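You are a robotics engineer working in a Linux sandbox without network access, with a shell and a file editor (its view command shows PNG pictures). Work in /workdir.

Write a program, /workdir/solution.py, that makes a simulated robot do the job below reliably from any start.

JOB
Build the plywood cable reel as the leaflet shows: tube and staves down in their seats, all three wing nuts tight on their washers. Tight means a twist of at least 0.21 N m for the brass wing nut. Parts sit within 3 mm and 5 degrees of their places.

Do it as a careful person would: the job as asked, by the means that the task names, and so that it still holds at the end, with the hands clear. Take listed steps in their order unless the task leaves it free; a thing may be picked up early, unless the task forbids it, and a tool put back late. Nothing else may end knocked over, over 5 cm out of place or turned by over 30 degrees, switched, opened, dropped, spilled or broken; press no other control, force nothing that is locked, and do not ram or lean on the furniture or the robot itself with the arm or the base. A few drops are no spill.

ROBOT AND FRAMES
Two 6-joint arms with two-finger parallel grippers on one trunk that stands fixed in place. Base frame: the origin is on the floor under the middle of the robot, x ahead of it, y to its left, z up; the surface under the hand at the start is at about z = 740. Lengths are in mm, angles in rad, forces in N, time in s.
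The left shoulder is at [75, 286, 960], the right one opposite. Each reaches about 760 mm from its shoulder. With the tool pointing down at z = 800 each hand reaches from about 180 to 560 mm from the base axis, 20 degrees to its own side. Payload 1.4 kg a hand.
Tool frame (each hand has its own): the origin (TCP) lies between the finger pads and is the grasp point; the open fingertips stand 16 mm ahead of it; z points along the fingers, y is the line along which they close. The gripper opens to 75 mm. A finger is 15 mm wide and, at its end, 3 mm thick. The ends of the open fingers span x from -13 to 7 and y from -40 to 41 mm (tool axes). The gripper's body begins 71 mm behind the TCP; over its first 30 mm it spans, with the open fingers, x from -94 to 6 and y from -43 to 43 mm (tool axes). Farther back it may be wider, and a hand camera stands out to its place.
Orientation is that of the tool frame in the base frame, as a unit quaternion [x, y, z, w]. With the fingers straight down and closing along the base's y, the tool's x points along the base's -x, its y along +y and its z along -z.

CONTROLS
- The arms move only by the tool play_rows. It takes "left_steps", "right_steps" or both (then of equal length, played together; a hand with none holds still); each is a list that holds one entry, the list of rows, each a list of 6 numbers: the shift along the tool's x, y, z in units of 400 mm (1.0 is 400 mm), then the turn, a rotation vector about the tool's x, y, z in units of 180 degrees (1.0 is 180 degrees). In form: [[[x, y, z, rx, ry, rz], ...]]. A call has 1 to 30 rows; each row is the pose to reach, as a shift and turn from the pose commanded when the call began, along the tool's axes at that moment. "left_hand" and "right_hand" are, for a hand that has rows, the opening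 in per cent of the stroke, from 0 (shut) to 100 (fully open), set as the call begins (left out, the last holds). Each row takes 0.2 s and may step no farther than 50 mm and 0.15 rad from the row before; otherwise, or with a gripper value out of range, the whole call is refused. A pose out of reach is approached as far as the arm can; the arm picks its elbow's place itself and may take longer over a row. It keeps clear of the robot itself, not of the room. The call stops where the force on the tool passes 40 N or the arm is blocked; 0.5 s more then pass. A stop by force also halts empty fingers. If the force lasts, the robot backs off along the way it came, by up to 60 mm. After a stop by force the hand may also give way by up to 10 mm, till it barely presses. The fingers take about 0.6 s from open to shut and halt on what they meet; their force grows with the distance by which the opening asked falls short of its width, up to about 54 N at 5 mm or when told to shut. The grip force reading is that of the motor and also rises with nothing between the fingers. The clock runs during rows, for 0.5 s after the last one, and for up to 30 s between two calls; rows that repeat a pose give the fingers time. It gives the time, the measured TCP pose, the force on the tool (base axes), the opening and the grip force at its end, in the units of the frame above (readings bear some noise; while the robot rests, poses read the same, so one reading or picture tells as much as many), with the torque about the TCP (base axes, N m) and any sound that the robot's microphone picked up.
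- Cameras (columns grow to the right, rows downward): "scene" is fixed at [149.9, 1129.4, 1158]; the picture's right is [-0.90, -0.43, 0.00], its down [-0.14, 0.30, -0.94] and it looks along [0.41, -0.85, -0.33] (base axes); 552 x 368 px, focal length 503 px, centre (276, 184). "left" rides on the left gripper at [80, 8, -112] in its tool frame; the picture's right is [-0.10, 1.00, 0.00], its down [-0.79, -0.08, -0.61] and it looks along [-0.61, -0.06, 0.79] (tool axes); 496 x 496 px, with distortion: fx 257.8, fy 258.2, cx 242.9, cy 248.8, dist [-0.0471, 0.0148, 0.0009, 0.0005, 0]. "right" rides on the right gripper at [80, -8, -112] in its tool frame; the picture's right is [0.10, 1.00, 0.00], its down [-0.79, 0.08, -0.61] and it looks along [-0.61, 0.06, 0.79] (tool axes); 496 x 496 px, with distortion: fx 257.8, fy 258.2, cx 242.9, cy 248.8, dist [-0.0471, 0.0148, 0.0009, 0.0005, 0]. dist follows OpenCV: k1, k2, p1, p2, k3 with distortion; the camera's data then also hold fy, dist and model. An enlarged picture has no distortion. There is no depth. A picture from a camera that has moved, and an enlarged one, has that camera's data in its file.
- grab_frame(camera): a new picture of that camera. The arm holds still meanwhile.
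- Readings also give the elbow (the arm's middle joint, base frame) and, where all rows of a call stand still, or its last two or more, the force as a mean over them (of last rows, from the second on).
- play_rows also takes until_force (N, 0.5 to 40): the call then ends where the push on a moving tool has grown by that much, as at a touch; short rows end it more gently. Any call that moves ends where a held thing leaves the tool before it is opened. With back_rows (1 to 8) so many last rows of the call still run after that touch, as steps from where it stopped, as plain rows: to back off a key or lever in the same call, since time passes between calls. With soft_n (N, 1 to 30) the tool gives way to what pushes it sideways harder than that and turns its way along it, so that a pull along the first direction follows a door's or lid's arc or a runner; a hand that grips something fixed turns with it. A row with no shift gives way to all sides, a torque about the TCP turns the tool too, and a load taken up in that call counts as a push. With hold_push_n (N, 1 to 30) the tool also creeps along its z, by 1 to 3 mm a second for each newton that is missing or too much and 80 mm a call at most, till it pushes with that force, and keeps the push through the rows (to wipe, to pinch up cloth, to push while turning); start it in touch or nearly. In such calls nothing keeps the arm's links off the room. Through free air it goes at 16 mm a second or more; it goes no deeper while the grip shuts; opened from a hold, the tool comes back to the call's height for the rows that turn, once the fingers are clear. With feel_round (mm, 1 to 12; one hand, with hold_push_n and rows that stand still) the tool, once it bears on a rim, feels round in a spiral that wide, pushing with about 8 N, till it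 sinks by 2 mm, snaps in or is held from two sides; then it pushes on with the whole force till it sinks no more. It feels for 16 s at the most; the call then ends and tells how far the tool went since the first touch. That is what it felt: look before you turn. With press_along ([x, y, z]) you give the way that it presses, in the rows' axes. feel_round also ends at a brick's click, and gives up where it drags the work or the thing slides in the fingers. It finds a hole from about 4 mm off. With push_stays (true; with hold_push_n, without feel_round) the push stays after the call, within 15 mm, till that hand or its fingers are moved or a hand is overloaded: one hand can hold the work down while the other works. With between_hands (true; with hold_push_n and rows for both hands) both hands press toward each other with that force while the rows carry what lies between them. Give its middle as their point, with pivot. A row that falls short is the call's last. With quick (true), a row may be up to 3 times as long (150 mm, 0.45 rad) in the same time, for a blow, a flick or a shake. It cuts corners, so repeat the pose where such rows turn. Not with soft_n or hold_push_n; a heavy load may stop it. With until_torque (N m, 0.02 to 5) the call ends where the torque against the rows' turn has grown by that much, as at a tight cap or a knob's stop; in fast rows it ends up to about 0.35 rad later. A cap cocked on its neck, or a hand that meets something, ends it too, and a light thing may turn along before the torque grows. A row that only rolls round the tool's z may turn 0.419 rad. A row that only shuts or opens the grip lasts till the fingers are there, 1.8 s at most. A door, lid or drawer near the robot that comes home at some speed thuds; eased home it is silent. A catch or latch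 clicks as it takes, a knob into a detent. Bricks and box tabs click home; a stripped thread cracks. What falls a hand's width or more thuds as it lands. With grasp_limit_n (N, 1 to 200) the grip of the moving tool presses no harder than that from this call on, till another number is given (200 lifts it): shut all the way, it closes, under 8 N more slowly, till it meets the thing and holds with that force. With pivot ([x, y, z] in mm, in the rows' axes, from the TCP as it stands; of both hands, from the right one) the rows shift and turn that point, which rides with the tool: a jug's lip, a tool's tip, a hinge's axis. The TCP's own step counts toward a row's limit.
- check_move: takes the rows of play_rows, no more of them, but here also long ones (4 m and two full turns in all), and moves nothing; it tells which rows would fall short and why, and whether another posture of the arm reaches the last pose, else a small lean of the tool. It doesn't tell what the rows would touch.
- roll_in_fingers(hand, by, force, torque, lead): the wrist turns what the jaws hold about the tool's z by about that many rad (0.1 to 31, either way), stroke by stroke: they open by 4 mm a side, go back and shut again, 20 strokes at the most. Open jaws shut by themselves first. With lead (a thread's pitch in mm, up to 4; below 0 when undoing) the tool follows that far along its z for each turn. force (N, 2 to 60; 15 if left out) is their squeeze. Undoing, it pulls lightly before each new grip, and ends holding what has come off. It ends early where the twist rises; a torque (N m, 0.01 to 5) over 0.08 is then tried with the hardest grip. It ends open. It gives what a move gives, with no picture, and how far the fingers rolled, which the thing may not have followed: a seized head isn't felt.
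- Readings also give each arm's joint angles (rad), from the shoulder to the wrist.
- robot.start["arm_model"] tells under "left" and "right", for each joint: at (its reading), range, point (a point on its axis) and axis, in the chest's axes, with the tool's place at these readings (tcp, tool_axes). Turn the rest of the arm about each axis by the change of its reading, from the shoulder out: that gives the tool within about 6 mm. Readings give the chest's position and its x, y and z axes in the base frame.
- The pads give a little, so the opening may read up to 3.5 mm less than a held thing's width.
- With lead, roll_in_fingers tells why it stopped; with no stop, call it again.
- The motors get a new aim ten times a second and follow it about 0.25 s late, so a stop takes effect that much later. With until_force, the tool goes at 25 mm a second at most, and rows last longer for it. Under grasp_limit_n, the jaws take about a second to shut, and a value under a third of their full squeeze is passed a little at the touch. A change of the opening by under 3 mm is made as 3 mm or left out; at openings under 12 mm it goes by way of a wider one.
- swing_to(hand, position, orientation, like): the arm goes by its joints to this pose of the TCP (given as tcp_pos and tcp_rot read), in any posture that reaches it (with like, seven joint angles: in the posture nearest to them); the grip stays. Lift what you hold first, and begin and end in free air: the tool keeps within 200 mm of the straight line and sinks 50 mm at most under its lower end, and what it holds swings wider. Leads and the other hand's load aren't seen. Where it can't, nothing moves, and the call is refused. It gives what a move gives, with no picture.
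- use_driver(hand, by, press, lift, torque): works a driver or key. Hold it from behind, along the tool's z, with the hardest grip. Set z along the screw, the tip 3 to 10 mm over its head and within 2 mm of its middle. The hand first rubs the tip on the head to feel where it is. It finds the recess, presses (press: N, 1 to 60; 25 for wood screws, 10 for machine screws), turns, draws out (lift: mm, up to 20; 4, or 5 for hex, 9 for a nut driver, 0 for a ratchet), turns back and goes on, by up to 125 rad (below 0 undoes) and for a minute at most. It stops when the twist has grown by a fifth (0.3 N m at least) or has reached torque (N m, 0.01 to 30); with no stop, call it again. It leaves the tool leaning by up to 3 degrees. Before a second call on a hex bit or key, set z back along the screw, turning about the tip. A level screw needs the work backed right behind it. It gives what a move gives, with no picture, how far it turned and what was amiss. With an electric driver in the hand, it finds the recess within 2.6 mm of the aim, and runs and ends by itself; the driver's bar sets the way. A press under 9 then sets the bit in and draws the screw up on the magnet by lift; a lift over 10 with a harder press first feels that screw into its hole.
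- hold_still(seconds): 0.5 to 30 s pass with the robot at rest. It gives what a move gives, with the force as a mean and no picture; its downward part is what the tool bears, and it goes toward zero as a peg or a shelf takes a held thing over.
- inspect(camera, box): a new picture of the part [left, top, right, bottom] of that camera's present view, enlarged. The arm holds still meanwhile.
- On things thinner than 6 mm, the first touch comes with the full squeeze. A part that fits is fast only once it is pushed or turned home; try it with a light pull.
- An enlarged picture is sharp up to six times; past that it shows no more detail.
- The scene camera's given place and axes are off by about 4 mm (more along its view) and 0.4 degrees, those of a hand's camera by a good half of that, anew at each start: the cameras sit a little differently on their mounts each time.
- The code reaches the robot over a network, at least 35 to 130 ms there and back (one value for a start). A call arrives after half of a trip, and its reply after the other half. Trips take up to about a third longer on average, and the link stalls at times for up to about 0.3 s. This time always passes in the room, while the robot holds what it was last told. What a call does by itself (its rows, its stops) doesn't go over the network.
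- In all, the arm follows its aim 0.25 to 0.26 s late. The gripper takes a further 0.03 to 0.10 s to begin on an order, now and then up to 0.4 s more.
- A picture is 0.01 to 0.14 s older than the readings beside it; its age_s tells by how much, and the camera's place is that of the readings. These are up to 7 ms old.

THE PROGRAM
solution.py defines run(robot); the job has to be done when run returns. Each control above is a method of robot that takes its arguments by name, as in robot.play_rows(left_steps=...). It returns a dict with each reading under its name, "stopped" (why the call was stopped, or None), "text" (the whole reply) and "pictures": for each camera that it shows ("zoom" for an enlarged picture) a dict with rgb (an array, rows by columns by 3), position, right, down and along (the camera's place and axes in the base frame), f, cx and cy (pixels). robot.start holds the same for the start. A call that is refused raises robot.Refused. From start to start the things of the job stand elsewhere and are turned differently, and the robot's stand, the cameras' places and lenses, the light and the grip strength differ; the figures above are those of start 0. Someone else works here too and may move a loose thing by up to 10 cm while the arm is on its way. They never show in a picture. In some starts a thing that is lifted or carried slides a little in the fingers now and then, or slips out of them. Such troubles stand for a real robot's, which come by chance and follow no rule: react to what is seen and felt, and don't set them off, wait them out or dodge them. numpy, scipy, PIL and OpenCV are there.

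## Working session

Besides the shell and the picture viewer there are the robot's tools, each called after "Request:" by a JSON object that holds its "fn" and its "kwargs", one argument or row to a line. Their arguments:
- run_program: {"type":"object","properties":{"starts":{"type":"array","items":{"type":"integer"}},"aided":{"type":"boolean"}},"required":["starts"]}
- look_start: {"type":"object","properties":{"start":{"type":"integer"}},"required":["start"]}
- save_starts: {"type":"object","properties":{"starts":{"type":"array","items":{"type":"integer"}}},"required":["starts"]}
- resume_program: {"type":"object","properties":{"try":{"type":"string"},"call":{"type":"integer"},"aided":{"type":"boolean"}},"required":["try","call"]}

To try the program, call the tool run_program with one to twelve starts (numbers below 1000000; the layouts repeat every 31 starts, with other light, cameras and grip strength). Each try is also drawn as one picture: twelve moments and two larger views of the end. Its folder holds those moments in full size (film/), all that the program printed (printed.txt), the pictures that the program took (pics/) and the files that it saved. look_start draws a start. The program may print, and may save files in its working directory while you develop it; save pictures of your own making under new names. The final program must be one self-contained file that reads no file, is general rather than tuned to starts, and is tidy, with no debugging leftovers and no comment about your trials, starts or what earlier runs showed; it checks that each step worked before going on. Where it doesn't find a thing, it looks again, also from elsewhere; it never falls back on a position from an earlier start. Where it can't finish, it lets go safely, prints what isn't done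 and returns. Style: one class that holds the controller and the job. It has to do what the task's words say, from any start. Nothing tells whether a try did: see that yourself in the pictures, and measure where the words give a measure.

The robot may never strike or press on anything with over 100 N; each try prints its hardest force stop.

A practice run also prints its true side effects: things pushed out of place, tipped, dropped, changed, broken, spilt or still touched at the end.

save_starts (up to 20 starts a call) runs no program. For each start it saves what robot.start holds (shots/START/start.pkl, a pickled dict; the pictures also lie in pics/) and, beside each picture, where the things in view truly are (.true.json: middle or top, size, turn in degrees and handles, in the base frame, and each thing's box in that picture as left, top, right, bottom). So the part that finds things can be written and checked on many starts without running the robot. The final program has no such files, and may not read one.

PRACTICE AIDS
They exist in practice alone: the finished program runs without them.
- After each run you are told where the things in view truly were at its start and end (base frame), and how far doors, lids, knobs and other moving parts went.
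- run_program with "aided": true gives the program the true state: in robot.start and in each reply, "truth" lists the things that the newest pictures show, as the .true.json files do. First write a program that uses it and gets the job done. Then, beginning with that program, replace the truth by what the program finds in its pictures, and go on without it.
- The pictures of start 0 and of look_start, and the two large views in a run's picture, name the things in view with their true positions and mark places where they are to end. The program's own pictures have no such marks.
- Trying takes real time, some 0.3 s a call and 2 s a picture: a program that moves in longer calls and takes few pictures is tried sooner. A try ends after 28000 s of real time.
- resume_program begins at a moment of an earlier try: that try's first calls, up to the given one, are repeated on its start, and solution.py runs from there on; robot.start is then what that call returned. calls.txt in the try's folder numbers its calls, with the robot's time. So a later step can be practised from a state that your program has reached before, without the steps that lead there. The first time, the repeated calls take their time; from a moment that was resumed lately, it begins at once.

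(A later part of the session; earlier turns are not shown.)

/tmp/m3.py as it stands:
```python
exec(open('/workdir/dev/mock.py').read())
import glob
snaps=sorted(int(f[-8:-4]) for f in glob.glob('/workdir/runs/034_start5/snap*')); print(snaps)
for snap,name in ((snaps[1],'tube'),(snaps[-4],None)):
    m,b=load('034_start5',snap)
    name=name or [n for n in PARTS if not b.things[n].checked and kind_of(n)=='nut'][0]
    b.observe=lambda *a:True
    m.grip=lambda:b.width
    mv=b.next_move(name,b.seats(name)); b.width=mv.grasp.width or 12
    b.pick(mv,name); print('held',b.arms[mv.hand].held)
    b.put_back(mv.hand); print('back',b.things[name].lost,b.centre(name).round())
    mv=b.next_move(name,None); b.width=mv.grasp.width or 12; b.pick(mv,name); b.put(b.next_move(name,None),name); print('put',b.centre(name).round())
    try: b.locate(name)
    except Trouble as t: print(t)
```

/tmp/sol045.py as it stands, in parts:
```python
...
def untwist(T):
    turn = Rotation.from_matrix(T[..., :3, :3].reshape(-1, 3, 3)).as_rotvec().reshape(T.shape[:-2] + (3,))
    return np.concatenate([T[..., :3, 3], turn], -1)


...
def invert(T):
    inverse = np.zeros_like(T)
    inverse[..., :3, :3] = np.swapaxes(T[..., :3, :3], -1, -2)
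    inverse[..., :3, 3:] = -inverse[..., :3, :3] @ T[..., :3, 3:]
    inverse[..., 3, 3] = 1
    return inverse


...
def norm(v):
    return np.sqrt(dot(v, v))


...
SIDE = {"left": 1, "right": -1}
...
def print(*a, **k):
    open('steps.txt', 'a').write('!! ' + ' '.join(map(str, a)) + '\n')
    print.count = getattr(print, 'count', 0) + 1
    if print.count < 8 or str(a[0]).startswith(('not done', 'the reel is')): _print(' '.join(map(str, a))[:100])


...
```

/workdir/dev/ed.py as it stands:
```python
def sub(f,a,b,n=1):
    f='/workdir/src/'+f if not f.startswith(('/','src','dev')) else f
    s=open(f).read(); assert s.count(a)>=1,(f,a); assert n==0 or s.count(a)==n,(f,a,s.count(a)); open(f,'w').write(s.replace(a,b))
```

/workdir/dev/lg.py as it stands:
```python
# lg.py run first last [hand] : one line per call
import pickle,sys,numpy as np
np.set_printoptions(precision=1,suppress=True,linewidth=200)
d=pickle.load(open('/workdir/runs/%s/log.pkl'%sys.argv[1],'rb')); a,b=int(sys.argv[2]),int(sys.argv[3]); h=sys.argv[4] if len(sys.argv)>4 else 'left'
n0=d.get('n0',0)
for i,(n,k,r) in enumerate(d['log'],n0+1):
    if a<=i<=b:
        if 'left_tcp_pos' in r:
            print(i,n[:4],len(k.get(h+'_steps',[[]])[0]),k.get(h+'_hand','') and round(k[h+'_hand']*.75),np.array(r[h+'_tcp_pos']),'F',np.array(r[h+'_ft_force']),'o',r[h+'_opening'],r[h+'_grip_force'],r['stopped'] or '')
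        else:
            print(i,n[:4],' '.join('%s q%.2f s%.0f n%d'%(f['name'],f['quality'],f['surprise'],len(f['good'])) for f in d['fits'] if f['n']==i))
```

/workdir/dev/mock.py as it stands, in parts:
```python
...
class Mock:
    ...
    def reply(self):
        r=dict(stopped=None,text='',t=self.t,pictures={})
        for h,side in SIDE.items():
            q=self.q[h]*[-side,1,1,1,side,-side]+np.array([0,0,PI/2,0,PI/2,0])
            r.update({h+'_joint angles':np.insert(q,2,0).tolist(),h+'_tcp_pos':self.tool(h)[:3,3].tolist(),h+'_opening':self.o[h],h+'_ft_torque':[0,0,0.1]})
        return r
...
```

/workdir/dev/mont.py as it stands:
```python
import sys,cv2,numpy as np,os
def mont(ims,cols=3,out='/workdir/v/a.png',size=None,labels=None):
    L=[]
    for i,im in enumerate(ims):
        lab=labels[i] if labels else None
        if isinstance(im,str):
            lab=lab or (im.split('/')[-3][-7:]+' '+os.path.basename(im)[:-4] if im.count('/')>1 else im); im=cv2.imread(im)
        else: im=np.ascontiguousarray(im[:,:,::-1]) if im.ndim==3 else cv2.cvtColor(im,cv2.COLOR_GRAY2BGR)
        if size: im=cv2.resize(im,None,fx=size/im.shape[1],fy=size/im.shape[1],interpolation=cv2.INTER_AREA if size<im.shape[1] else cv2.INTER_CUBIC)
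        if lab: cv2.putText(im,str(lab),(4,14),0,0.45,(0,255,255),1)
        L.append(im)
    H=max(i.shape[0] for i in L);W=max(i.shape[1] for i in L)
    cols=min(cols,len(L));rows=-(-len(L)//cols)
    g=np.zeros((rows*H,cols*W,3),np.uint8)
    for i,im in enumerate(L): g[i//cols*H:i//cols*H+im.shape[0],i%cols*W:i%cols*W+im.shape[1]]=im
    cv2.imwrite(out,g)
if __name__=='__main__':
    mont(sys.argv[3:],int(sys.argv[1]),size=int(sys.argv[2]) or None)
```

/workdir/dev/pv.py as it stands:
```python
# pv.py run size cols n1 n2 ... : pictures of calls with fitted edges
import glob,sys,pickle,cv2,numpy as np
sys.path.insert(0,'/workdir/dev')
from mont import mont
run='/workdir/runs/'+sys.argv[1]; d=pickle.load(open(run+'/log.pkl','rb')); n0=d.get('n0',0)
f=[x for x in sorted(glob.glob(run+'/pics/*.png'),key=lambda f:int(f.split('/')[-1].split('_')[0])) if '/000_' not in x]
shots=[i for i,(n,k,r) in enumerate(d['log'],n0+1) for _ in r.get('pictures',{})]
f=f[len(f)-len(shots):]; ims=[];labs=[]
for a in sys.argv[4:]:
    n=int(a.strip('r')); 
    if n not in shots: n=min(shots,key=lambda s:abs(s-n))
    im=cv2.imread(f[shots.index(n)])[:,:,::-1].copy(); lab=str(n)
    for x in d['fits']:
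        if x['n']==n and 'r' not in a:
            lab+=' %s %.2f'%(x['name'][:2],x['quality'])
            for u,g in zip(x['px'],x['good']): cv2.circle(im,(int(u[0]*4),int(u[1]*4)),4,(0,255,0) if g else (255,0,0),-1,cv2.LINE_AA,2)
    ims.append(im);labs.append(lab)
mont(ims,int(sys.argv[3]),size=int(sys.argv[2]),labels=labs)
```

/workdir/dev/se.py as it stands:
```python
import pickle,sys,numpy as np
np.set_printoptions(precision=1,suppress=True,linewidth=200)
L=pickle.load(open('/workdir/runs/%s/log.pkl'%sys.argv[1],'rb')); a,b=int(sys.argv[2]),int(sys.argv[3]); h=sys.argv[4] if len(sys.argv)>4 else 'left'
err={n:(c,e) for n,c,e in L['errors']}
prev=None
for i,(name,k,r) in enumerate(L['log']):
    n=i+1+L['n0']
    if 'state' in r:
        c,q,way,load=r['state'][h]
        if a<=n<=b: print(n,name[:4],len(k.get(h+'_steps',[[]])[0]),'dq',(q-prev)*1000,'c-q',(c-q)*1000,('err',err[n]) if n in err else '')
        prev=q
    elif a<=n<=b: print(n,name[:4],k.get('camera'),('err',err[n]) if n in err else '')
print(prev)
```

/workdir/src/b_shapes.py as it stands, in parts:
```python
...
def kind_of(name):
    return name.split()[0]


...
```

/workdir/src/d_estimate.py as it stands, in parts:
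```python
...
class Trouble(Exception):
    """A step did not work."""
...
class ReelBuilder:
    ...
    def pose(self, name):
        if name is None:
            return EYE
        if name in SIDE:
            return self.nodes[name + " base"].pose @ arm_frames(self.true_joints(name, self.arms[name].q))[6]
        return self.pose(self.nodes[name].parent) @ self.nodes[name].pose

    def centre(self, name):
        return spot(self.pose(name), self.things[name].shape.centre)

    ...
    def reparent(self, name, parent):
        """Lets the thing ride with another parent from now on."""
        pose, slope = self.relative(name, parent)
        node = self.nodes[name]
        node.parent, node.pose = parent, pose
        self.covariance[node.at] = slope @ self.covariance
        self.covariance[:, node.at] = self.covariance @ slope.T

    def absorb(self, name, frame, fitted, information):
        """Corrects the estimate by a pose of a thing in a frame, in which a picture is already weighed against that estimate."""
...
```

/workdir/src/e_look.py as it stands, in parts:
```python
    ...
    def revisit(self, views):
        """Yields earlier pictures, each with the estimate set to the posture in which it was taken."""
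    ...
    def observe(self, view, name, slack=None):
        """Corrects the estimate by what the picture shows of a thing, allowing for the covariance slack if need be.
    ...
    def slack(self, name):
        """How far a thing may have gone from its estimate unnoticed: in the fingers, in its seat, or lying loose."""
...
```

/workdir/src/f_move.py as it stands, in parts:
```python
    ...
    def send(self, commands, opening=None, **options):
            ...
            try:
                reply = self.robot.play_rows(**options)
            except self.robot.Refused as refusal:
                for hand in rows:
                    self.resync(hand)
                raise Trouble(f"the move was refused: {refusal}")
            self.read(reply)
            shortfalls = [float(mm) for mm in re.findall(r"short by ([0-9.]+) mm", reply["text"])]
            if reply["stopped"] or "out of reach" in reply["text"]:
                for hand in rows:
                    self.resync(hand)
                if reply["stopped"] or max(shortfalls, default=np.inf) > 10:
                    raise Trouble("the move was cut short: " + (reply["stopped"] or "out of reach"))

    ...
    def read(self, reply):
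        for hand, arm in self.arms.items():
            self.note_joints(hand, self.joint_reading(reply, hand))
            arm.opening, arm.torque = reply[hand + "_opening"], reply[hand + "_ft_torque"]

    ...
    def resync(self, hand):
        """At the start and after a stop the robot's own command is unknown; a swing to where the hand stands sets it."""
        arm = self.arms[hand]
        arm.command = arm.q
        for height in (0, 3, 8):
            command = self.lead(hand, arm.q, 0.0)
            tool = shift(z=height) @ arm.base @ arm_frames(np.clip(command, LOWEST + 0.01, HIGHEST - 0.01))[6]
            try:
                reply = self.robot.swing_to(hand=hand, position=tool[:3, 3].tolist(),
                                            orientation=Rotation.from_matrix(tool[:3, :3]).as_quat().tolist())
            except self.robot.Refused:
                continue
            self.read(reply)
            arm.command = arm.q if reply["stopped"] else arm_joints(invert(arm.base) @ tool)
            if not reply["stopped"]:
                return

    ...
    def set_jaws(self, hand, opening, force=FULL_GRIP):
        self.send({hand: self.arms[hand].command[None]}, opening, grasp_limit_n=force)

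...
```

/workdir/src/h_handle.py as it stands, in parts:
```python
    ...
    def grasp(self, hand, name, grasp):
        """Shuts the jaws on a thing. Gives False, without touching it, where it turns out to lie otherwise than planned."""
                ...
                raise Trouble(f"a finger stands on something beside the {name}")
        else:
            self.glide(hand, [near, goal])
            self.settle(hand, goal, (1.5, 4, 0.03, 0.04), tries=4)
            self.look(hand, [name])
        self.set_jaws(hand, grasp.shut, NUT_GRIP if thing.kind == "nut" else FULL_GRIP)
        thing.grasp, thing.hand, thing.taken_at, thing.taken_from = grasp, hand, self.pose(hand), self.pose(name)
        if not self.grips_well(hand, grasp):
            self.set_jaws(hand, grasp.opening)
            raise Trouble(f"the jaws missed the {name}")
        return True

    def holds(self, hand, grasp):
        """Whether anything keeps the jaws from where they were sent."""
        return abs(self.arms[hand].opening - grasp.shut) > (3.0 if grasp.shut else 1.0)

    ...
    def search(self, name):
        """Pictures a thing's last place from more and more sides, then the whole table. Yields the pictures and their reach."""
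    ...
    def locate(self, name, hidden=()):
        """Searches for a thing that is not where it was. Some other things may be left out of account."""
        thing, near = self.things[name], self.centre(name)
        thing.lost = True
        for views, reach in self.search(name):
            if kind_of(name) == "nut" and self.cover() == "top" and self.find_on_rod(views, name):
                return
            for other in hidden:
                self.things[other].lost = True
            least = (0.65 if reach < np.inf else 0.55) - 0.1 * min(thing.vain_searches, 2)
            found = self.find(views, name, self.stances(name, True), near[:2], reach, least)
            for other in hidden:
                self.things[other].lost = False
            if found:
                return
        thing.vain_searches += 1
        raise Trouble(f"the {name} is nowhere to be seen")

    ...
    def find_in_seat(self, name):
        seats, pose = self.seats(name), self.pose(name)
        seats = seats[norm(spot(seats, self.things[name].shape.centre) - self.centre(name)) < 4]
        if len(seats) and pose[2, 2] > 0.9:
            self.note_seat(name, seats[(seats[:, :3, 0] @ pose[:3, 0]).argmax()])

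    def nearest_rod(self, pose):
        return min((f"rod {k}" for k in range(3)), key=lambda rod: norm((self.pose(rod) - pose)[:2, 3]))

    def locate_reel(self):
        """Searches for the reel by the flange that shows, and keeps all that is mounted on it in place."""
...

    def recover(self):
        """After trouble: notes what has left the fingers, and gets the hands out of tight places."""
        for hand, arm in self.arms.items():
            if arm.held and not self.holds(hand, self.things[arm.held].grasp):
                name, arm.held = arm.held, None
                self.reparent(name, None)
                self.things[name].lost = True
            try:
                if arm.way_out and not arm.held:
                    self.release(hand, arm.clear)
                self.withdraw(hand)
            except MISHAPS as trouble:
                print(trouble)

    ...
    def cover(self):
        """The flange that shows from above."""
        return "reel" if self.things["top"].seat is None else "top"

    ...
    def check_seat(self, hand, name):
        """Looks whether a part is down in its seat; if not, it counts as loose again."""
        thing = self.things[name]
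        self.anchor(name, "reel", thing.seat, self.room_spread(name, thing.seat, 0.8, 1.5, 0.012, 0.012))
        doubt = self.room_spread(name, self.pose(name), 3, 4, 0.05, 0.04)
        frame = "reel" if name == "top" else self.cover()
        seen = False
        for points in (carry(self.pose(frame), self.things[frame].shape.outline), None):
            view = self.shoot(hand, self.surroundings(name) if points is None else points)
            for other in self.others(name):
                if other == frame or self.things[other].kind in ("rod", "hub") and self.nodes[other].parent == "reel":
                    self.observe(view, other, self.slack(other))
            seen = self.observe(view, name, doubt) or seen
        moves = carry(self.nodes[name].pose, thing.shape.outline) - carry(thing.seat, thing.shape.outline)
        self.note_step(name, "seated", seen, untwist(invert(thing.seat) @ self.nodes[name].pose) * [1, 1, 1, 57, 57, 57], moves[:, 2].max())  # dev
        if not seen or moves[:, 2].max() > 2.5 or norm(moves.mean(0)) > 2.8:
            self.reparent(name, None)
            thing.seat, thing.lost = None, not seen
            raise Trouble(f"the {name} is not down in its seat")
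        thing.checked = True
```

```bash
cd /workdir; cat > /tmp/c2.py <<'E'
import pickle,sys,numpy as np
np.set_printoptions(precision=0,suppress=True,linewidth=220)
L=pickle.load(open('/workdir/runs/%s/log.pkl'%sys.argv[1],'rb')); h=sys.argv[2]; prev=None
F=np.array([4.5,23,14,12,15,11]); B=np.array([0,0,-6,-2,0,0])
for i,(name,k,r) in enumerate(L['log'],1):
    if 'state' in r:
        c,q,way,load=r['state'][h]
        extra=[l for l in r['text'].split('\n') if ':' not in l or 'reach' in l]
        if int(sys.argv[3])<i<int(sys.argv[4]) and (extra or prev is not None and h+'_steps' in k and len(k[h+'_steps'][0])>9): print(i,len(k.get(h+'_steps',[[]])[0]),(c-q)*1000-F*way-B,np.round(q*10),[x for x in k if 'steps' not in x],extra)
        prev=q
E
python3 /tmp/c2.py 047_start84 left 270 470 | cut -c1-170; python3 dev/lg.py 047_start67 215 231 left | cut -c1-170; python3 dev/pv.py 047_start67 470 3 220 221 227 | tail -1
```

```text
274 18 [ 3.  7.  5. -1. -5. -2.] [ 3. -1.  3. 12.  0.  0.] [] []
309 11 [-1.  0.  1.  2. -4.  1.] [-4.  4. -1. 10.  1. -4.] ['left_hand'] []
315 10 [-2. -0. -0.  2. -5.  2.] [-4.  4. -1. 10.  1. -4.] [] []
317 12 [-0. -3.  4. -9. -1.  1.] [ -3.   4.  -1.  12.   3. -13.] [] []
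327 26 [-0. 10. 19. -1. 28. 12.] [-2.  4.  0. 11. -2. 18.] [] []
330 10 [ -2.  41. -23.  23.  -5.  -5.] [ -3.   4.   1.  10.   3. -14.] ['quick'] []
335 10 [-1.  9. 17.  2. -0.  7.] [-2.  4.  0. 11. -3. 16.] ['quick'] []
337 10 [-2. 40.  9. 20. -3. -5.] [ -2.   4.   0.  11.   3. -16.] ['quick'] []
342 10 [-1.  3. 22. -2. -8.  8.] [-2.  4.  0. 11. -3. 16.] ['quick'] []
344 10 [  1.  43. -27.  27.  -5.  -6.] [ -3.   4.   0.  11.   3. -16.] ['quick'] []
348 10 [ 1.  9. 20. 11. -0.  5.] [-2.  4.  0. 11. -3. 16.] ['quick'] []
350 10 [-2. 41. -7. 27. -5. -6.] [ -3.   4.   0.  11.   3. -16.] ['quick'] []
354 10 [-1.  8. 13. 21. -1.  4.] [-2.  4.  0. 11. -3. 16.] ['quick'] []
356 10 [-3. 19. 13. -7.  0. -4.] [ -2.   4.   0.  11.   3. -16.] ['quick'] []
360 10 [-2. 18. -3. 19. -4.  4.] [-2.  4.  0. 11. -3. 16.] ['quick'] []
362 10 [ 1. 38. 11. 20. -7. -6.] [ -3.   4.   0.  11.   3. -16.] ['quick'] []
367 10 [  0.   6. -10.  27.  -7.   4.] [-2.  4.  0. 11. -3. 16.] ['quick'] []
369 11 [ 0. 44.  2.  3. -0. -8.] [ -3.   4.   0.  11.   3. -16.] ['quick'] []
374 11 [ 1.  1. 23. 21. -5.  4.] [-2.  4.  0. 11. -3. 16.] ['quick'] []
376 10 [ 0. 37.  9. -3. -4. -6.] [ -3.   4.   0.  11.   3. -16.] ['quick'] []
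380 10 [-1.  7. -2. 17. -1.  9.] [-2.  4.  0. 11. -3. 16.] ['quick'] []
382 10 [  1.  42. -24.  25.  -3.  -7.] [ -3.   4.   0.  11.   3. -16.] ['quick'] []
392 10 [ 1.  3.  9. -5. -7.  2.] [ -3.   4.   0.  11.   3. -16.] ['quick'] []
401 11 [-2. 40.  9. -4. -2. -5.] [ -3.   4.   0.  11.   3. -17.] ['quick'] []
411 11 [-1. -1.  5. -3. -1. -2.] [ -3.   4.   0.  11.   3. -17.] ['quick'] []
449 10 [0. 5. 2. 2. 5. 5.] [-4.  1.  3.  9.  1. -4.] [] []
451 14 [-1. -8.  4.  2.  2. -3.] [ -0.   3.   0.  11.   3. -14.] [] []
463 26 [ 0.  4. 24. -5. 28. 10.] [-0.  4.  1. 11. -2. 18.] [] []
466 10 [ -1.  39. -21.  24.  -3.  -0.] [ -0.   3.   1.  10.   3. -14.] ['quick'] []
215 insp top q0.86 s0 n130
216 play 6  [439.7 208.4 909. ] F [-3.1 -0.5 -3.9] o 21.6 0.1 
217 play 7  [439.1 208.1 899.8] F [ 4.9 -0.9  8.1] o 21.6 0.1 
218 play 1 4 [437.2 209.1 897.7] F [ 1.  -0.6 -0.4] o 5.1 0.0 
219 play 9  [439.  209.2 946.8] F [-0.8  0.  -3.1] o 5.1 0.0 
220 insp rod 0 q0.26 s0 n69 rod 1 q0.60 s14 n72 rod 2 q0.57 s1 n67 top q0.85 s3 n106
221 insp rod 0 q0.35 s2 n66 rod 1 q0.77 s0 n74 rod 2 q0.48 s0 n63 top q0.83 s0 n159
222 play 10 4 [440.2 207.4 943.3] F [-6.4  3.8 -2.7] o 5.1 0.0 
223 insp top q0.86 s5 n152
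224 play 6  [440.9 206.  911.3] F [0.9 0.5 3.3] o 5.1 0.0 
225 insp top q0.89 s4 n127
226 play 7  [441.9 205.5 890.5] F [-0.4  0.5  3.1] o 5.1 0.0 
227 play 2  [440.8 205.7 890.4] F [ 1.2 -0.6  0.4] o 5.1 0.1 
228 play 2  [440.9 204.9 890.4] F [ 3.7 -1.7  1.1] o 5.1 0.0 
229 play 1 36 [441.3 204.8 890.9] F [-0.3 -0.8  0.1] o 14.3 0.0 
230 play 1 4 [441.  204.9 891. ] F [ 0.3 -1.2  0.1] o 4.6 0.0 
231 play 1 4 [440.9 204.7 890.8] F [ 1.3 -0.1 -1. ] o 4.6 0.1 
```

View /workdir/v/a.png

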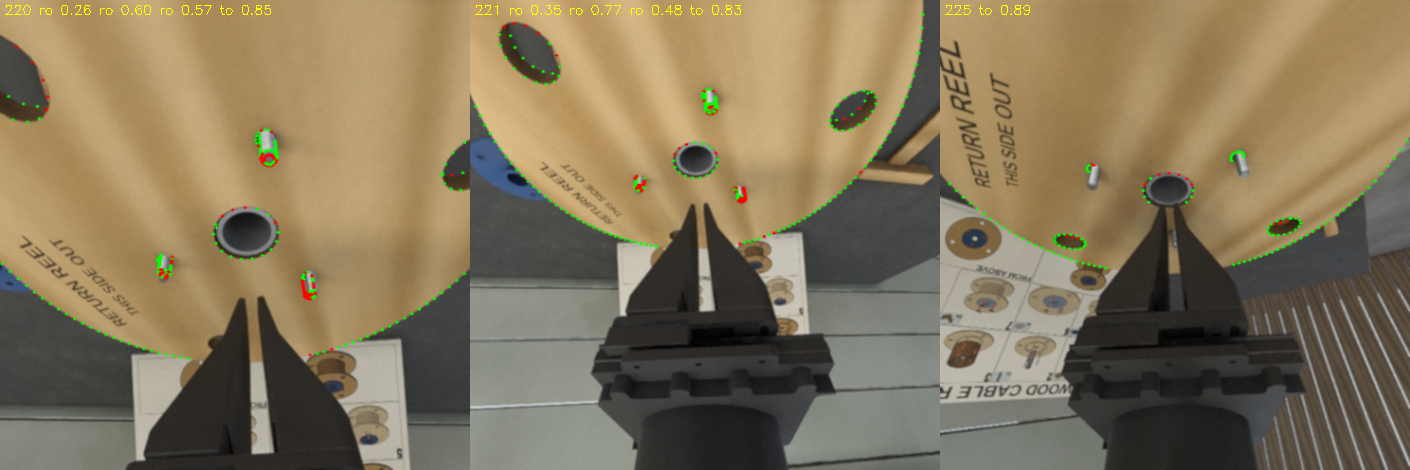

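```bash
cd /workdir; grep -h "top seated" runs/0[34]*/steps.txt | sed 's/.*True//' | tr '\n' ';' | cut -c1-2600; echo; grep -v "twist\|stroke" runs/047_start74/steps.txt | cut -c1-130 | sed -n 190,225p; python3 dev/se.py 047_start74 108 122 right | cut -c1-150;  python3 dev/lg.py 047_start74 120 123 right | cut -c1-250
```

```text
 [ 0.23  0.85 -0.24  0.07  0.07  0.03] -0.01; [-0.87 -1.21  0.58  0.06 -0.42 -0.61] 1.57; [-0.18 -0.11 -0.38  0.08 -0.01  0.24] -0.18; [ 0.3  -0.08  0.01 -0.06  0.04 -0.09] 0.18; [ 0.13  0.17 -0.57 -0.    0.07  0.68] -0.41; [ 0.34 -0.39 -0.24 -0.   -0.03  0.07] -0.17; [-0.32 -0.74 -0.26  0.01  0.03  0.06] -0.18; [ 0.45  0.46 -0.26 -0.03 -0.04 -0.15] -0.14; [-0.45 -0.33 -0.02  0.04  0.04  0.  ] 0.11; [ 0.62 -0.71 -0.69  0.13  0.16 -0.25] -0.2; [-0.42  0.2  -0.22 -0.14 -0.08  0.07] 0.17; [-0.93 -0.38  0.06  0.12 -0.12  0.12] 0.46; [-0.01 -0.95  0.    0.04  0.09 -0.11] 0.23; [-0.73  0.69 -0.04 -0.22 -0.05 -0.07] 0.5; [ 0.85 -0.14  0.08  0.25 -0.01  0.07] 0.66; [-0.27  0.34 -0.48 -0.06 -0.11 -0.03] -0.18; [-0.59 -0.45 -0.03  0.03  0.11 -0.15] 0.23; [ 0.37 -1.31  0.63  0.3  -0.07  0.09] 1.36; [-0.59 -0.39 -0.25  0.03 -0.01  0.06] -0.17; [-0.1  -0.68 -0.21  0.11  0.07  0.05] 0.1; [ 0.12  0.89 -0.19 -0.13 -0.02 -0.02] 0.11; [ 0.12  0.74 -0.21 -0.1   0.04  0.16] 0.03; [-0.43  0.18 -0.47 -0.02 -0.02  0.37] -0.42; [-0.59  0.92 -0.21 -0.09 -0.15 -0.02] 0.2; [ 0.9   0.21 -0.07  0.05  0.08  0.08] 0.15; [-1.13 -0.45  0.46  0.15 -0.   -0.04] 0.81; [-0.7  -0.7   0.04  0.03  0.03  0.05] 0.14; [ 0.44  0.14 -0.26  0.06  0.32 -0.33] 0.51; [ 0.67 -0.5  -0.13  0.06  0.1   0.49] 0.14; [ 0.8  -0.28 -0.27  0.01 -0.01 -0.08] -0.23; [ 0.71  0.56 -0.03 -0.12  0.08 -0.19] 0.31; [-0.18  0.29  0.14 -0.04  0.08  0.65] 0.35; [ 0.37  0.41 -0.23  0.    0.07 -0.49] -0.06; [-0.95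  0.54 -0.21 -0.02  0.04 -0.09] -0.1; [ 0.16  0.67 -0.36 -0.03 -0.05 -0.38] -0.23; [-0.26  0.49  0.49  0.01  0.01  0.22] 0.52; [ 0.28  0.97 -0.39 -0.07 -0.05  0.07] -0.18; [ 0.77  0.68  0.64  0.01  0.04 -0.08] 0.75; [ 0.42 -0.24 -0.11  0.24 -0.07 -0.03] 0.48; [ 0.4   0.87 -0.24 -0.06 -0.04 -0.02] -0.07; [-0.24  0.4   0.05  0.    0.   -0.14] 0.05; [-0.6  -0.17 -0.34 -0.    0.03 -0.26] -0.26; [ 0.62 -0.31  1.87 -0.22 -0.47 -0.06] 3.1; [ 0.59 -0.3  -0.01 -0.01  0.19  0.19] 0.43; [-0.31 -0.49 -0.04 -0.13  0.09 -0.01] 0.33; [-0.39 -0.73 -0.22  0.03  0.03 -0.01] -0.12;

[944 1280s] plan nut 2 r0/18
!! the jaws missed the nut 2
[951 1291s] RECOVER
[953 1294s] plan nut 2 r0/28
!! the jaws missed the nut 2
[960 1306s] RECOVER
[962 1309s] plan nut 2 l1/32
[974 1335s] nut 2 regrasp [-8.3  -4.36 20.14]
[982 1344s] nut 2 regrasp [-7.92 -1.71 19.97]
[990 1353s] nut 2 regrasp [-9.85 -1.41 20.55]
!!    STOP 991 stopped in row 1 (left hand): the held thing left the tool; the commanded pose is now the measured one
!! the move was cut short: stopped in row 1 (left hand): the held thing left the tool; the commanded pose is now the measured one
[992 1356s] RECOVER
[994 1360s] plan nut 2 r0/38
!! the jaws missed the nut 2
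[1008 1385s] RECOVER
[1010 1388s] END nut 2 
!! the nut 2 could not be brought to its place
[1010 1388s] plan nut 1 r44/44 r2/22 l1/6
[1013 1395s] board unseen 0.15
!!    STOP 1014 stopped in row 11 (right hand): the force on the tool passed its limit at 44 N (the readings are from after the st
!! the move was cut short: stopped in row 11 (right hand): the force on the tool passed its limit at 44 N (the readings are from a
[1015 1399s] RECOVER
[1017 1403s] plan nut 1 r43/44 r2/22 l1/6
[1020 1409s] board 0.55 [ 3.98 -7.6   0.  ] 18.13
!! the board is not quite where it was
[1020 1409s] plan nut 1 r43/44 r2/22 l1/6
[1023 1414s] board 0.71 [ -0.22 -43.68   0.  ] 43.68
!! the board is not quite where it was
[1023 1414s] plan nut 1 r53/48 r2/22 l1/6
[1026 1420s] board 0.79 [0.27 0.42 0.  ] 0.68
[1032 1432s] plan nut 1 r370/43 r2/22 l1/6
[1043 1450s] find nut 1 0.86 [ 531. -200.  748.] 113
[1043 1450s] plan nut 1 r2/22 l1/6
[1055 1470s] plan nut 1 r370/19 l1/6
!!    TEXT 1065 heard: thud
108 play 2 dq [ 0.7 -0.2 -0.1  0.   0.3 -2.9] c-q [-0.6 -6.3 -5.2 -1.8 -3.9 -2. ] ('err', (3, array([ 0.5,  2.1,  0. ,  0.4, -0.1,  0. ])))
109 play 2 dq [ 0.1 -0.3 -0.6 -1.4  0.  -0. ] c-q [ 0.1 -6.2 -4.7 -0.4 -4.2 -1.9] ('err', (4, array([-0.2,  0.9,  0. ,  0.3, -0.1,  0. ])))
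110 insp right 
111 insp scene ('err', (0, array([-1.7,  2. ,  0. ,  0.6, -0.4,  2.4])))
112 play 2 dq [  8.4   0.1   0.3   0.2   4.8 -14. ] c-q [-4.  -6.2 -6.6  1.6 -5.6 -0.6] ('err', (1, array([-0.8,  0.8,  0. ,  0.6, -0.3,  0.8])))
113 play 2 dq [ 1.3 -1.9  1.5 -0.6  3.5 -3.9] c-q [-1.2 -4.6 -6.8  1.4 -5.  -2.2] ('err', (2, array([ 0.5, -0.4,  0. ,  0.6, -0.4,  0.3])))
114 insp right ('err', (0, array([ 3.2, -2.3,  0. ,  0.5, -0.5,  0. ])))
115 play 2 dq [  1.    0.2   0.3   0.2 -10.4  -1.1] c-q [-0.3 -6.3 -5.5 -0.8 -3.3 -2.2] ('err', (1, array([ 1.3,  0.1,  0. ,  0.7, -0.4, -0. ])))
116 play 2 dq [-1.1  0.5 -1.   0.7  0.3  0.1] c-q [ 1.2 -7.1 -4.3 -1.9 -9.  -2.1] ('err', (2, array([ 1.3,  0.1,  0. ,  0.7, -0.4, -0. ])))
117 play 2 dq [-0.   0.2 -0.3 -7.4 -5.8 -0.2] c-q [ 0.1 -6.7 -5.   6.1 -2.9 -1.8] ('err', (3, array([-2.5, -1.8,  0. ,  0.6, -0.1,  0.1])))
118 play 2 dq [-0.9  0.3 -0.5 13.3  3.4  0.1] c-q [ 1.  -6.8 -4.8 -6.5 -6.4 -2.1] ('err', (4, array([ 1. ,  3.7,  0. ,  0.9, -0.3,  0.1])))
119 play 2 dq [  0.3  -0.2   0.5 -15.3   5.1   0.1] c-q [-0.2 -6.3 -5.8  8.8 -7.5 -2. ] 
120 play 6 dq [-0.5 17.2 -3.8  2.6 -0.2 -0. ] c-q [ 0.6 44.6 -1.3 -0.7 -5.6 -1.7] 
121 insp right 
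122 insp scene 
[ 0.   0.1  0.1  1.4  0.  -0. ]
120 play 6  [300.6  66.7 867. ] F [-5.3 -6.8  4.2] o 9.1 52.7 
121 insp reel q0.68 s3 n47 stave 2 q0.89 s0 n56
122 insp reel q0.24 s0 n245 stave 2 q1.00 s0 n51
123 play 3  [301.   66.7 868.8] F [ 2.3  2.7 -4.3] o 9.1 53.5 
```

```bash
cd /workdir; python3 dev/pv.py 047_start74 470 3 122r 137r 203r 318r 338r 407 | tail -1; for r in runs/04[457]_*; do echo $r $(grep -c "STOP" $r/steps.txt) $(grep -c "touched" $r/steps.txt) $(grep -E "plan stave . r172" $r/steps.txt | wc -l); done; grep -h "STOP" runs/0[34]*/steps.txt | sed 's/STOP [0-9]*//; s/row [0-9]*//' | cut -c1-100 | sort | uniq -c
```

```text
runs/044_start100 0 8 1
runs/044_start104 0 0 3
runs/044_start75 0 4 1
runs/044_start77 1 7 2
runs/044_start79 0 0 0
runs/044_start80 0 0 1
runs/044_start86 1 5 1
runs/044_start90 0 0 3
runs/045_start110 0 0 1
runs/045_start117 0 1 1
runs/045_start81 0 0 2
runs/045_start82 0 1 2
runs/047_start67 0 1 2
runs/047_start74 6 16 6
runs/047_start84 0 0 1
runs/047_start85 0 0 1
      1 !!     stopped in  (left hand): the force on the tool passed its limit at 40 N (the readings are fro
     22 !!     stopped in  (left hand): the held thing left the tool; the commanded pose is now the measured
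      1 !!     stopped in  (right hand): the force on the tool passed its limit at 44 N (the readings are fr
      8 !!     stopped in  (right hand): the held thing left the tool; the commanded pose is now the measure
```

View /workdir/v/a.png

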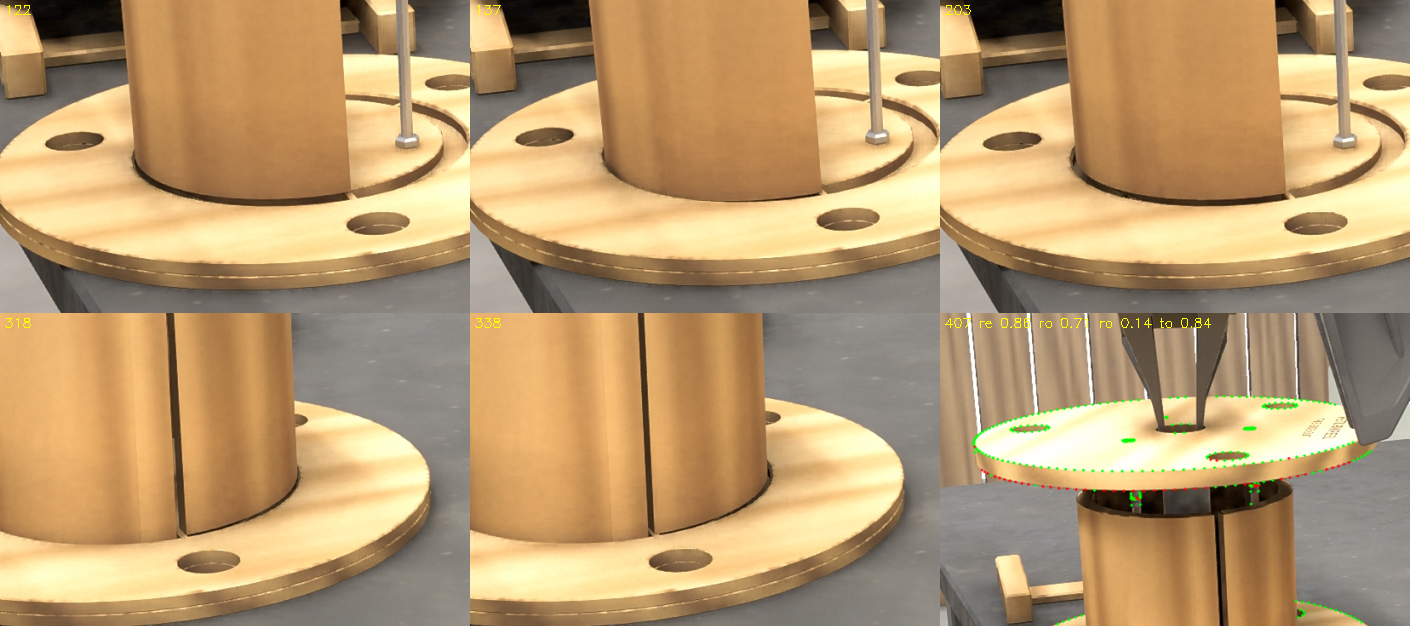

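```bash
cd /workdir; python3 dev/lg.py 047_start74 895 901 left | cut -c1-110; grep -n "def absorb" -A22 src/d_estimate.py; python3 - <<'E'
exec(open('/workdir/dev/ed.py').read())
sub('f_move.py','''            if reply["stopped"] or "out of reach" in reply["text"]:
                for hand in rows:
''','''            if reply["stopped"] or "out of reach" in reply["text"]:
                for hand in sorted(SIDE if reply["stopped"] else rows, key=lambda hand: hand in rows):
''')
sub('f_move.py','''"""At the start and after a stop the robot's own command is unknown; a swing to where the hand stands sets it."""''',
'''"""At the start and after either hand's stop the robot's command is unknown; a swing on the spot sets it."""''')
sub('h_handle.py','''            self.set_jaws(hand, grasp.opening)
            raise Trouble(f"the jaws missed the {name}")''','''            self.set_jaws(hand, grasp.opening)
            if thing.kind == "top":
                self.find_in_seat(name)
            raise Trouble(f"the jaws missed the {name}")''')
sub('h_handle.py','''        if not seen or moves[:, 2].max() > 2.5 or norm(moves.mean(0)) > 2.8:
''','''        allowed = 4.3 if name == "top" else 2.5
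        if not seen or moves[:, 2].max() > allowed or norm(moves.mean(0)) > allowed + 0.3:
''')
sub('h_handle.py','''            raise Trouble(f"the {name} is not down in its seat")
''','''            raise Trouble(f"the {name} is not down in its seat")
        if name == "top":
            self.absorb(name, "reel", thing.seat, np.diag(np.array([20, 20, 0.4, 0.003, 0.003, 1]) ** -2.0))
''')
sub('h_handle.py','''            if arm.held and not self.holds(hand, self.things[arm.held].grasp):
''','''            if arm.held and not self.still_holds(hand):
''')
sub('h_handle.py','''    def recover(self):
''','''    def still_holds(self, hand):
        """Whether a hand may take its thing away; a nut that has shifted on a rod may hang on the thread."""
        name = self.arms[hand].held
        on_rod = kind_of(name) == "nut" and norm(self.pose(self.nearest_rod(self.pose(name)))[:3, 3] - self.centre(name)) < 15
        return (self.grips_well if on_rod else self.holds)(hand, self.things[name].grasp)

    def recover(self):
''')
sub('h_handle.py','''        for views, reach in self.search(name):
            if kind_of(name) == "nut" and self.cover()''','''        on_reel = name != "flange" and self.cover() == "top" and norm((near - self.centre("top"))[:2]) < 134
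        for views, reach in self.search(name):
            if on_reel and {self.observe(view, "top", self.slack("top")) for view in self.revisit(views)} - {None} == {False}:
                self.locate_reel()
            on_reel = False
            if kind_of(name) == "nut" and self.cover()''')
E
cat > /tmp/m4.py <<'E'
exec(open('/workdir/dev/mock.py').read())
np.set_printoptions(precision=2,suppress=True)
import glob
snaps=sorted(int(f[-8:-4]) for f in glob.glob('/workdir/runs/047_start67/snap*')); print(snaps)
m,b=load('047_start67',[s for s in snaps if s>=221][0])
th=b.things['top']; print(b.nodes['top'].parent,th.seat)
b.find_in_seat('top'); print(th.seat,th.hand)
b.reparent('top','reel'); a=b.pose('top'),b.pose('reel')
print(untwist(invert(th.seat)@b.nodes['top'].pose)*[1,1,1,57,57,57])
b.absorb('top','reel',th.seat,np.diag(np.array([20,20,0.4,0.003,0.003,1])**-2.0))
print(untwist(invert(th.seat)@b.nodes['top'].pose)*[1,1,1,57,57,57],untwist(invert(a[0])@b.pose('top')),untwist(invert(a[1])@b.pose('reel')))
E
timeout 100 python3 /tmp/m4.py; timeout 200 python3 /tmp/m3.py 2>&1 | tail -6
```

```text
895 play 5  [355.2  94.4 915.6] F [-1.3  1.5  0.4] o 10.9 26.4 
896 play 26  [349.   94.4 914.9] F [-0.3  0.2  0.6] o 2.1 33.0 stopped in row 3 (left hand): the held thing le
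897 swin 0  [349.5  94.5 914.6] F [ 0.7 -2.7  0.9] o 2.1 32.7 
898 play 10  [352.9 101.3 927.2] F [ -3.6   1.  -16.4] o 2.1 33.0 
899 play 4  [352.9 101.  927.6] F [ -2.5   2.3 -14.9] o 2.1 32.7 
900 play 10  [291.6 -13.9 931.3] F [ -6.1  10.7 -10.9] o 2.1 29.7 
901 play 7  [284.4  -5.2 917. ] F [ 2.9 -1.1  3.7] o 2.6 30.2 
178:    def absorb(self, name, frame, fitted, information):
179-        """Corrects the estimate by a pose of a thing in a frame, in which a picture is already weighed against that estimate."""
180-        noise, applied = np.diag(PICTURE_NOISE ** 2), np.zeros(len(self.covariance))
181-        for _ in range(3):
182-            pose, slope = self.relative(name, frame)
183-            lever = self.covariance @ slope.T
184-            step = lever @ np.linalg.solve(slope @ lever + noise, untwist(invert(pose) @ fitted) + slope @ applied) - applied
185-            applied += step
186-            for node in self.nodes.values():
187-                node.pose = node.pose @ twist(step[node.at])
188-            for arm in self.arms.values():
189-                arm.errors += step[arm.at].reshape(6, 6)
190-        self.covariance -= lever @ np.linalg.solve(np.eye(6) + information @ (slope @ lever + noise), information) @ lever.T
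191-        self.covariance = (self.covariance + self.covariance.T) / 2
192-
193-    def set_joints(self, hand, q):
194-        """Notes new joint readings; the farther a joint has turned, the less is known of its unexplained error."""
195-        arm = self.arms[hand]
196-        moved = np.abs(q - arm.q)
197-        keep = np.exp(-(moved + 0.3 * moved.max()) / 0.4 - 0.03 * np.minimum(moved / 0.003, 1))
198-        at = np.arange(arm.at.stop - 6, arm.at.stop)
199-        self.covariance[at] *= keep[:, None]
200-        self.covariance[:, at] *= keep
[40, 51, 77, 97, 140, 176, 297, 380]
None None
[[  1.   0.   0.   0.]
 [  0.   1.  -0.  -0.]
 [  0.  -0.   1. 132.]
 [  0.   0.   0.   1.]] left
[ 0.49 -0.45  1.26 -0.17 -0.29 -0.23]
[ 0.11  0.01  0.17 -0.04 -0.07 -0.02] [-0.28 -0.05 -0.69  0.    0.    0.  ] [ 0.23 -0.71  0.41 -0.   -0.   -0.  ]
    plan nut 0 r370/6
put [466. 132. 893.]
    find nut 0 0.37 [599.  22. 749.] 111
    find nut 0 0.34 [570. 161. 889.] 112
    find nut 0 0.45 [563. 822. 747.] 130
the nut 0 is nowhere to be seen
```

```bash
cd /workdir; sed -n 1,74p src/d_estimate.py; sed -n 83,112p src/d_estimate.py; sed -n 1,24p src/a_geo.py
```

```text
# ---------------------------------------------------------------- the controller and the job

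class Trouble(Exception):
    """A step did not work."""


# Besides, a fit or a plan may break down on degenerate figures.
MISHAPS = Trouble, ValueError, IndexError

# A joint truly stands at its reading plus six terms: offset, flex under weight, gain, backlash against the motor,
# backlash against weight, and a rest that changes as the arm moves.
JOINT_ERROR_SPREAD = np.array([[30, 30, 35, 40, 40, 60], [0.1, 3, 4, 6, 6, 6], [10] * 6, [2, 1.5, 1.5, 1.5, 1.5, 1.5],
                               [0.1, 3, 2, 2, 2, 2], [1.0, 1.0, 1.2, 1.5, 1.5, 1.5]]) / 1000
MIDDLE_JOINTS = np.array([0, 0.4, 0.2, 0.7, 0, 0])
# Per joint, the lead of the command: bias, friction, friction per N m of weight, share of the load's pull.
LAG_GUESS = np.array([[0, 0.005, 0, 1], [-0.004, 0.003, 0.0021, 0.9], [-0.004, 0.008, 0.0015, 0.9],
                      [0, 0.009, 0.008, 0.9], [0, 0.008, 0, 1], [0, 0.010, 0, 1]])
LAG_SPREAD = np.array([[0.003, 0.002, 0.0003, 0.25]] * 6)
PLAY = 0.002
PULSE_GAIN = np.array([0.4, 0.55, 0.6, 0.4, 0.35, 0.4])
PULSE_NOISE = np.array([0.0012, 0.0025, 0.0025, 0.0008, 0.0008, 0.0008])
JOINT_SETS = np.array([[number >> j & 1 for j in range(6)] for number in range(1, 64)], float)
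PICTURE_NOISE = np.array([0.1, 0.1, 0.1, 0.001, 0.001, 0.001])
# Heading, radius, height, lean and roll of the tool.
SURVEY_STATIONS = {
    "left": [(-0.75, 300, 1000, 0.1, 0.2), (-0.6, 420, 1020, 0.42, -0.2), (-0.25, 350, 1020, 0.25, 0.0),
             (0.0, 430, 1010, 0.45, 0.25), (0.5, 360, 1020, 0.3, -0.3), (0.1, 260, 1000, 0.05, 0.0)],
    "right": [(0.0, 260, 1000, 0.05, 0.0), (-0.1, 430, 1010, 0.45, -0.25), (0.25, 350, 1020, 0.25, 0.0),
              (0.4, 430, 1010, 0.45, 0.2), (0.85, 420, 1020, 0.45, 0.0), (0.7, 300, 1000, 0.1, -0.2)]}
MAP_STEP = 4.0
MAP_AXES = np.arange(150, 830, MAP_STEP), np.arange(-620, 860, MAP_STEP)
OTHER = {"left": "right", "right": "left"}
JOINT_LEVERS = np.array([400, 400, 350, 240, 200, 120])
PARK_HEADINGS = np.array([0.6, 0.9, 0.3, 1.15])
PLATFORM_FRONT = 125.0
TRUNK_CORNER = np.array([86.0, 95.0])
# The front and top of the space round the platform that the robot's own guard keeps the arms out of.
GUARD_CORNER = np.array([174.0, 858.0])
REST_HEIGHT = 25.0
TRANSIT_GAP = 25.0
HOVER = 50.0
POISE = 6.0
SWEEP = 160.0
FARTHEST_ROD = 420.0
REGRASP_COST = 8.0
FULL_GRIP, NUT_GRIP = 200, 30
# A nut's thread, its height over the rod's tip when it meets the washer, and the twist (N m) for each rad beyond that.
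PITCH = 1.0
NUT_HOME = -11.0
NUT_STIFFNESS = 0.5
TIGHT = 0.41
WING_CLEARANCE = 41.0
# Per kind: the height of the seat over the reel, how far above it the part first meets its guide, how closely it has to
# be aimed there (level, tilt, yaw), and the way in (outward, upward), which ends where the part is let go.
SEATINGS = {kind: SimpleNamespace(height=height, guide=guide, aim=aim, entry=entry)
            for kind, height, guide, aim, entry in [
                ("tube", -GROOVE, GROOVE, (0.5, 0.025, 1.0), [(0, 45), (0, 22), (0, 0)]),
                ("stave", -GROOVE, GROOVE, (0.5, 0.025, 0.01), [(25, 35), (0, 22), (0, 0)]),
                ("top", 132, 27, (0.6, 0.015, 0.012), [(0, 60), (0, 43), (0, 0)]),
                ("hub", 132, 15, (0.5, 0.02, 0.012), [(0, 48), (0, 30), (0, 0)]),
                ("washer", 134, 13, (0.7, 0.1, 1.0), [(0, 45), (0, 28), (0, RIB)]),
                ("nut", 136, 11, (0.7, 0.03, 0.1), [(0, 42), (0, 25), (0, 2)])]}
PARTS = ["reel", "top", "stave 0", "stave 1", "stave 2", "hub", "tube", "washer 0", "washer 1", "washer 2", "nut 0", "nut 1",
         "nut 2"]
KINDS = {"reel": reel_shape, "top": top_shape, "stave": stave_shape, "hub": hub_shape, "tube": tube_shape,
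         "washer": washer_shape, "board": board_shape, "ribs": ribs_shape, "nut": nut_shape, "rod": rod_shape,
         "flange": flange_shape, "ribbed board": ribbed_board_shape}


def map_cells(places):
    return tuple(np.clip(np.rint((places[..., i] - axis[0]) / MAP_STEP).astype(int), 0, len(axis) - 1)
                 for i, axis in enumerate(MAP_AXES))


    def __init__(self, robot):
        self.robot = robot
        self.rng = np.random.default_rng(0)
        self.shapes = {kind: make() for kind, make in KINDS.items()}
        self.covariance = np.zeros((0, 0))
        self.nodes, self.things, self.arms, self.lenses, self.whites = {}, {}, {}, {}, {}
        self.kept, self.stationed = None, False
        self.inland = self.off_rest = self.off_back = np.full([len(axis) for axis in MAP_AXES], 100.0)
        for hand, side in SIDE.items():
            self.anchor(hand + " base", None, shift(60, 300 * side, 960), [5, 5, 4, 0.01, 0.014, 0.005])
            q, base = self.joint_reading(robot.start, hand), shift(60, 300 * side, 960)
            mount = invert(base @ arm_frames(q)[6]) @ stated_pose(robot.start["pictures"][hand])
            self.anchor(hand + " camera", hand, mount, [1.5, 1.5, 1.5, 0.003, 0.003, 0.003])
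            self.arms[hand] = SimpleNamespace(
                base=base, mount=mount, pictures=1, q=q, command=q, way=np.zeros(6), extra=np.zeros((6, 2)),
                held=None, way_out=[], clear=75, opening=robot.start[hand + "_opening"], errors=np.zeros((6, 6)),
                at=self.extend(36), lag=LAG_GUESS.copy(), lag_spread=np.array([np.diag(row ** 2) for row in LAG_SPREAD]))
            self.covariance[self.arms[hand].at, self.arms[hand].at] = np.diag(JOINT_ERROR_SPREAD.ravel() ** 2)
        self.anchor("scene camera", None, stated_pose(robot.start["pictures"]["scene"]), [3, 3, 6, 0.005, 0.005, 0.005])
        for camera, picture in robot.start["pictures"].items():
            self.lenses[camera] = make_view(camera, picture)

    # ------------------------------------------------------------ the estimate

    def extend(self, count):
        self.covariance = np.pad(self.covariance, (0, count))
        return slice(len(self.covariance) - count, len(self.covariance))

    def anchor(self, name, parent, pose, spread):
        """Starts the estimate of a pose over its parent afresh; spread is a covariance or six deviations."""
"""Builds the plywood cable reel: tube, staves, top flange, hub plate, washers and wing nuts.

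Lengths are in mm and angles in rad. A pose is a 4 x 4 matrix, a twist is a shift followed by a rotation vector.
"""
import re
from functools import lru_cache
from types import SimpleNamespace

import cv2
import numpy as np
from scipy import ndimage
from scipy.sparse.csgraph import dijkstra
from scipy.spatial import ConvexHull
from scipy.spatial.distance import cdist
from scipy.spatial.transform import Rotation

PI = np.pi
EYE = np.eye(4)
UP = np.array([0.0, 0.0, 1.0])
LEVEL = np.array([1.0, 1.0, 0.0])
THIRDS = np.arange(3) * 2 * PI / 3
TABLE = 740.0
```

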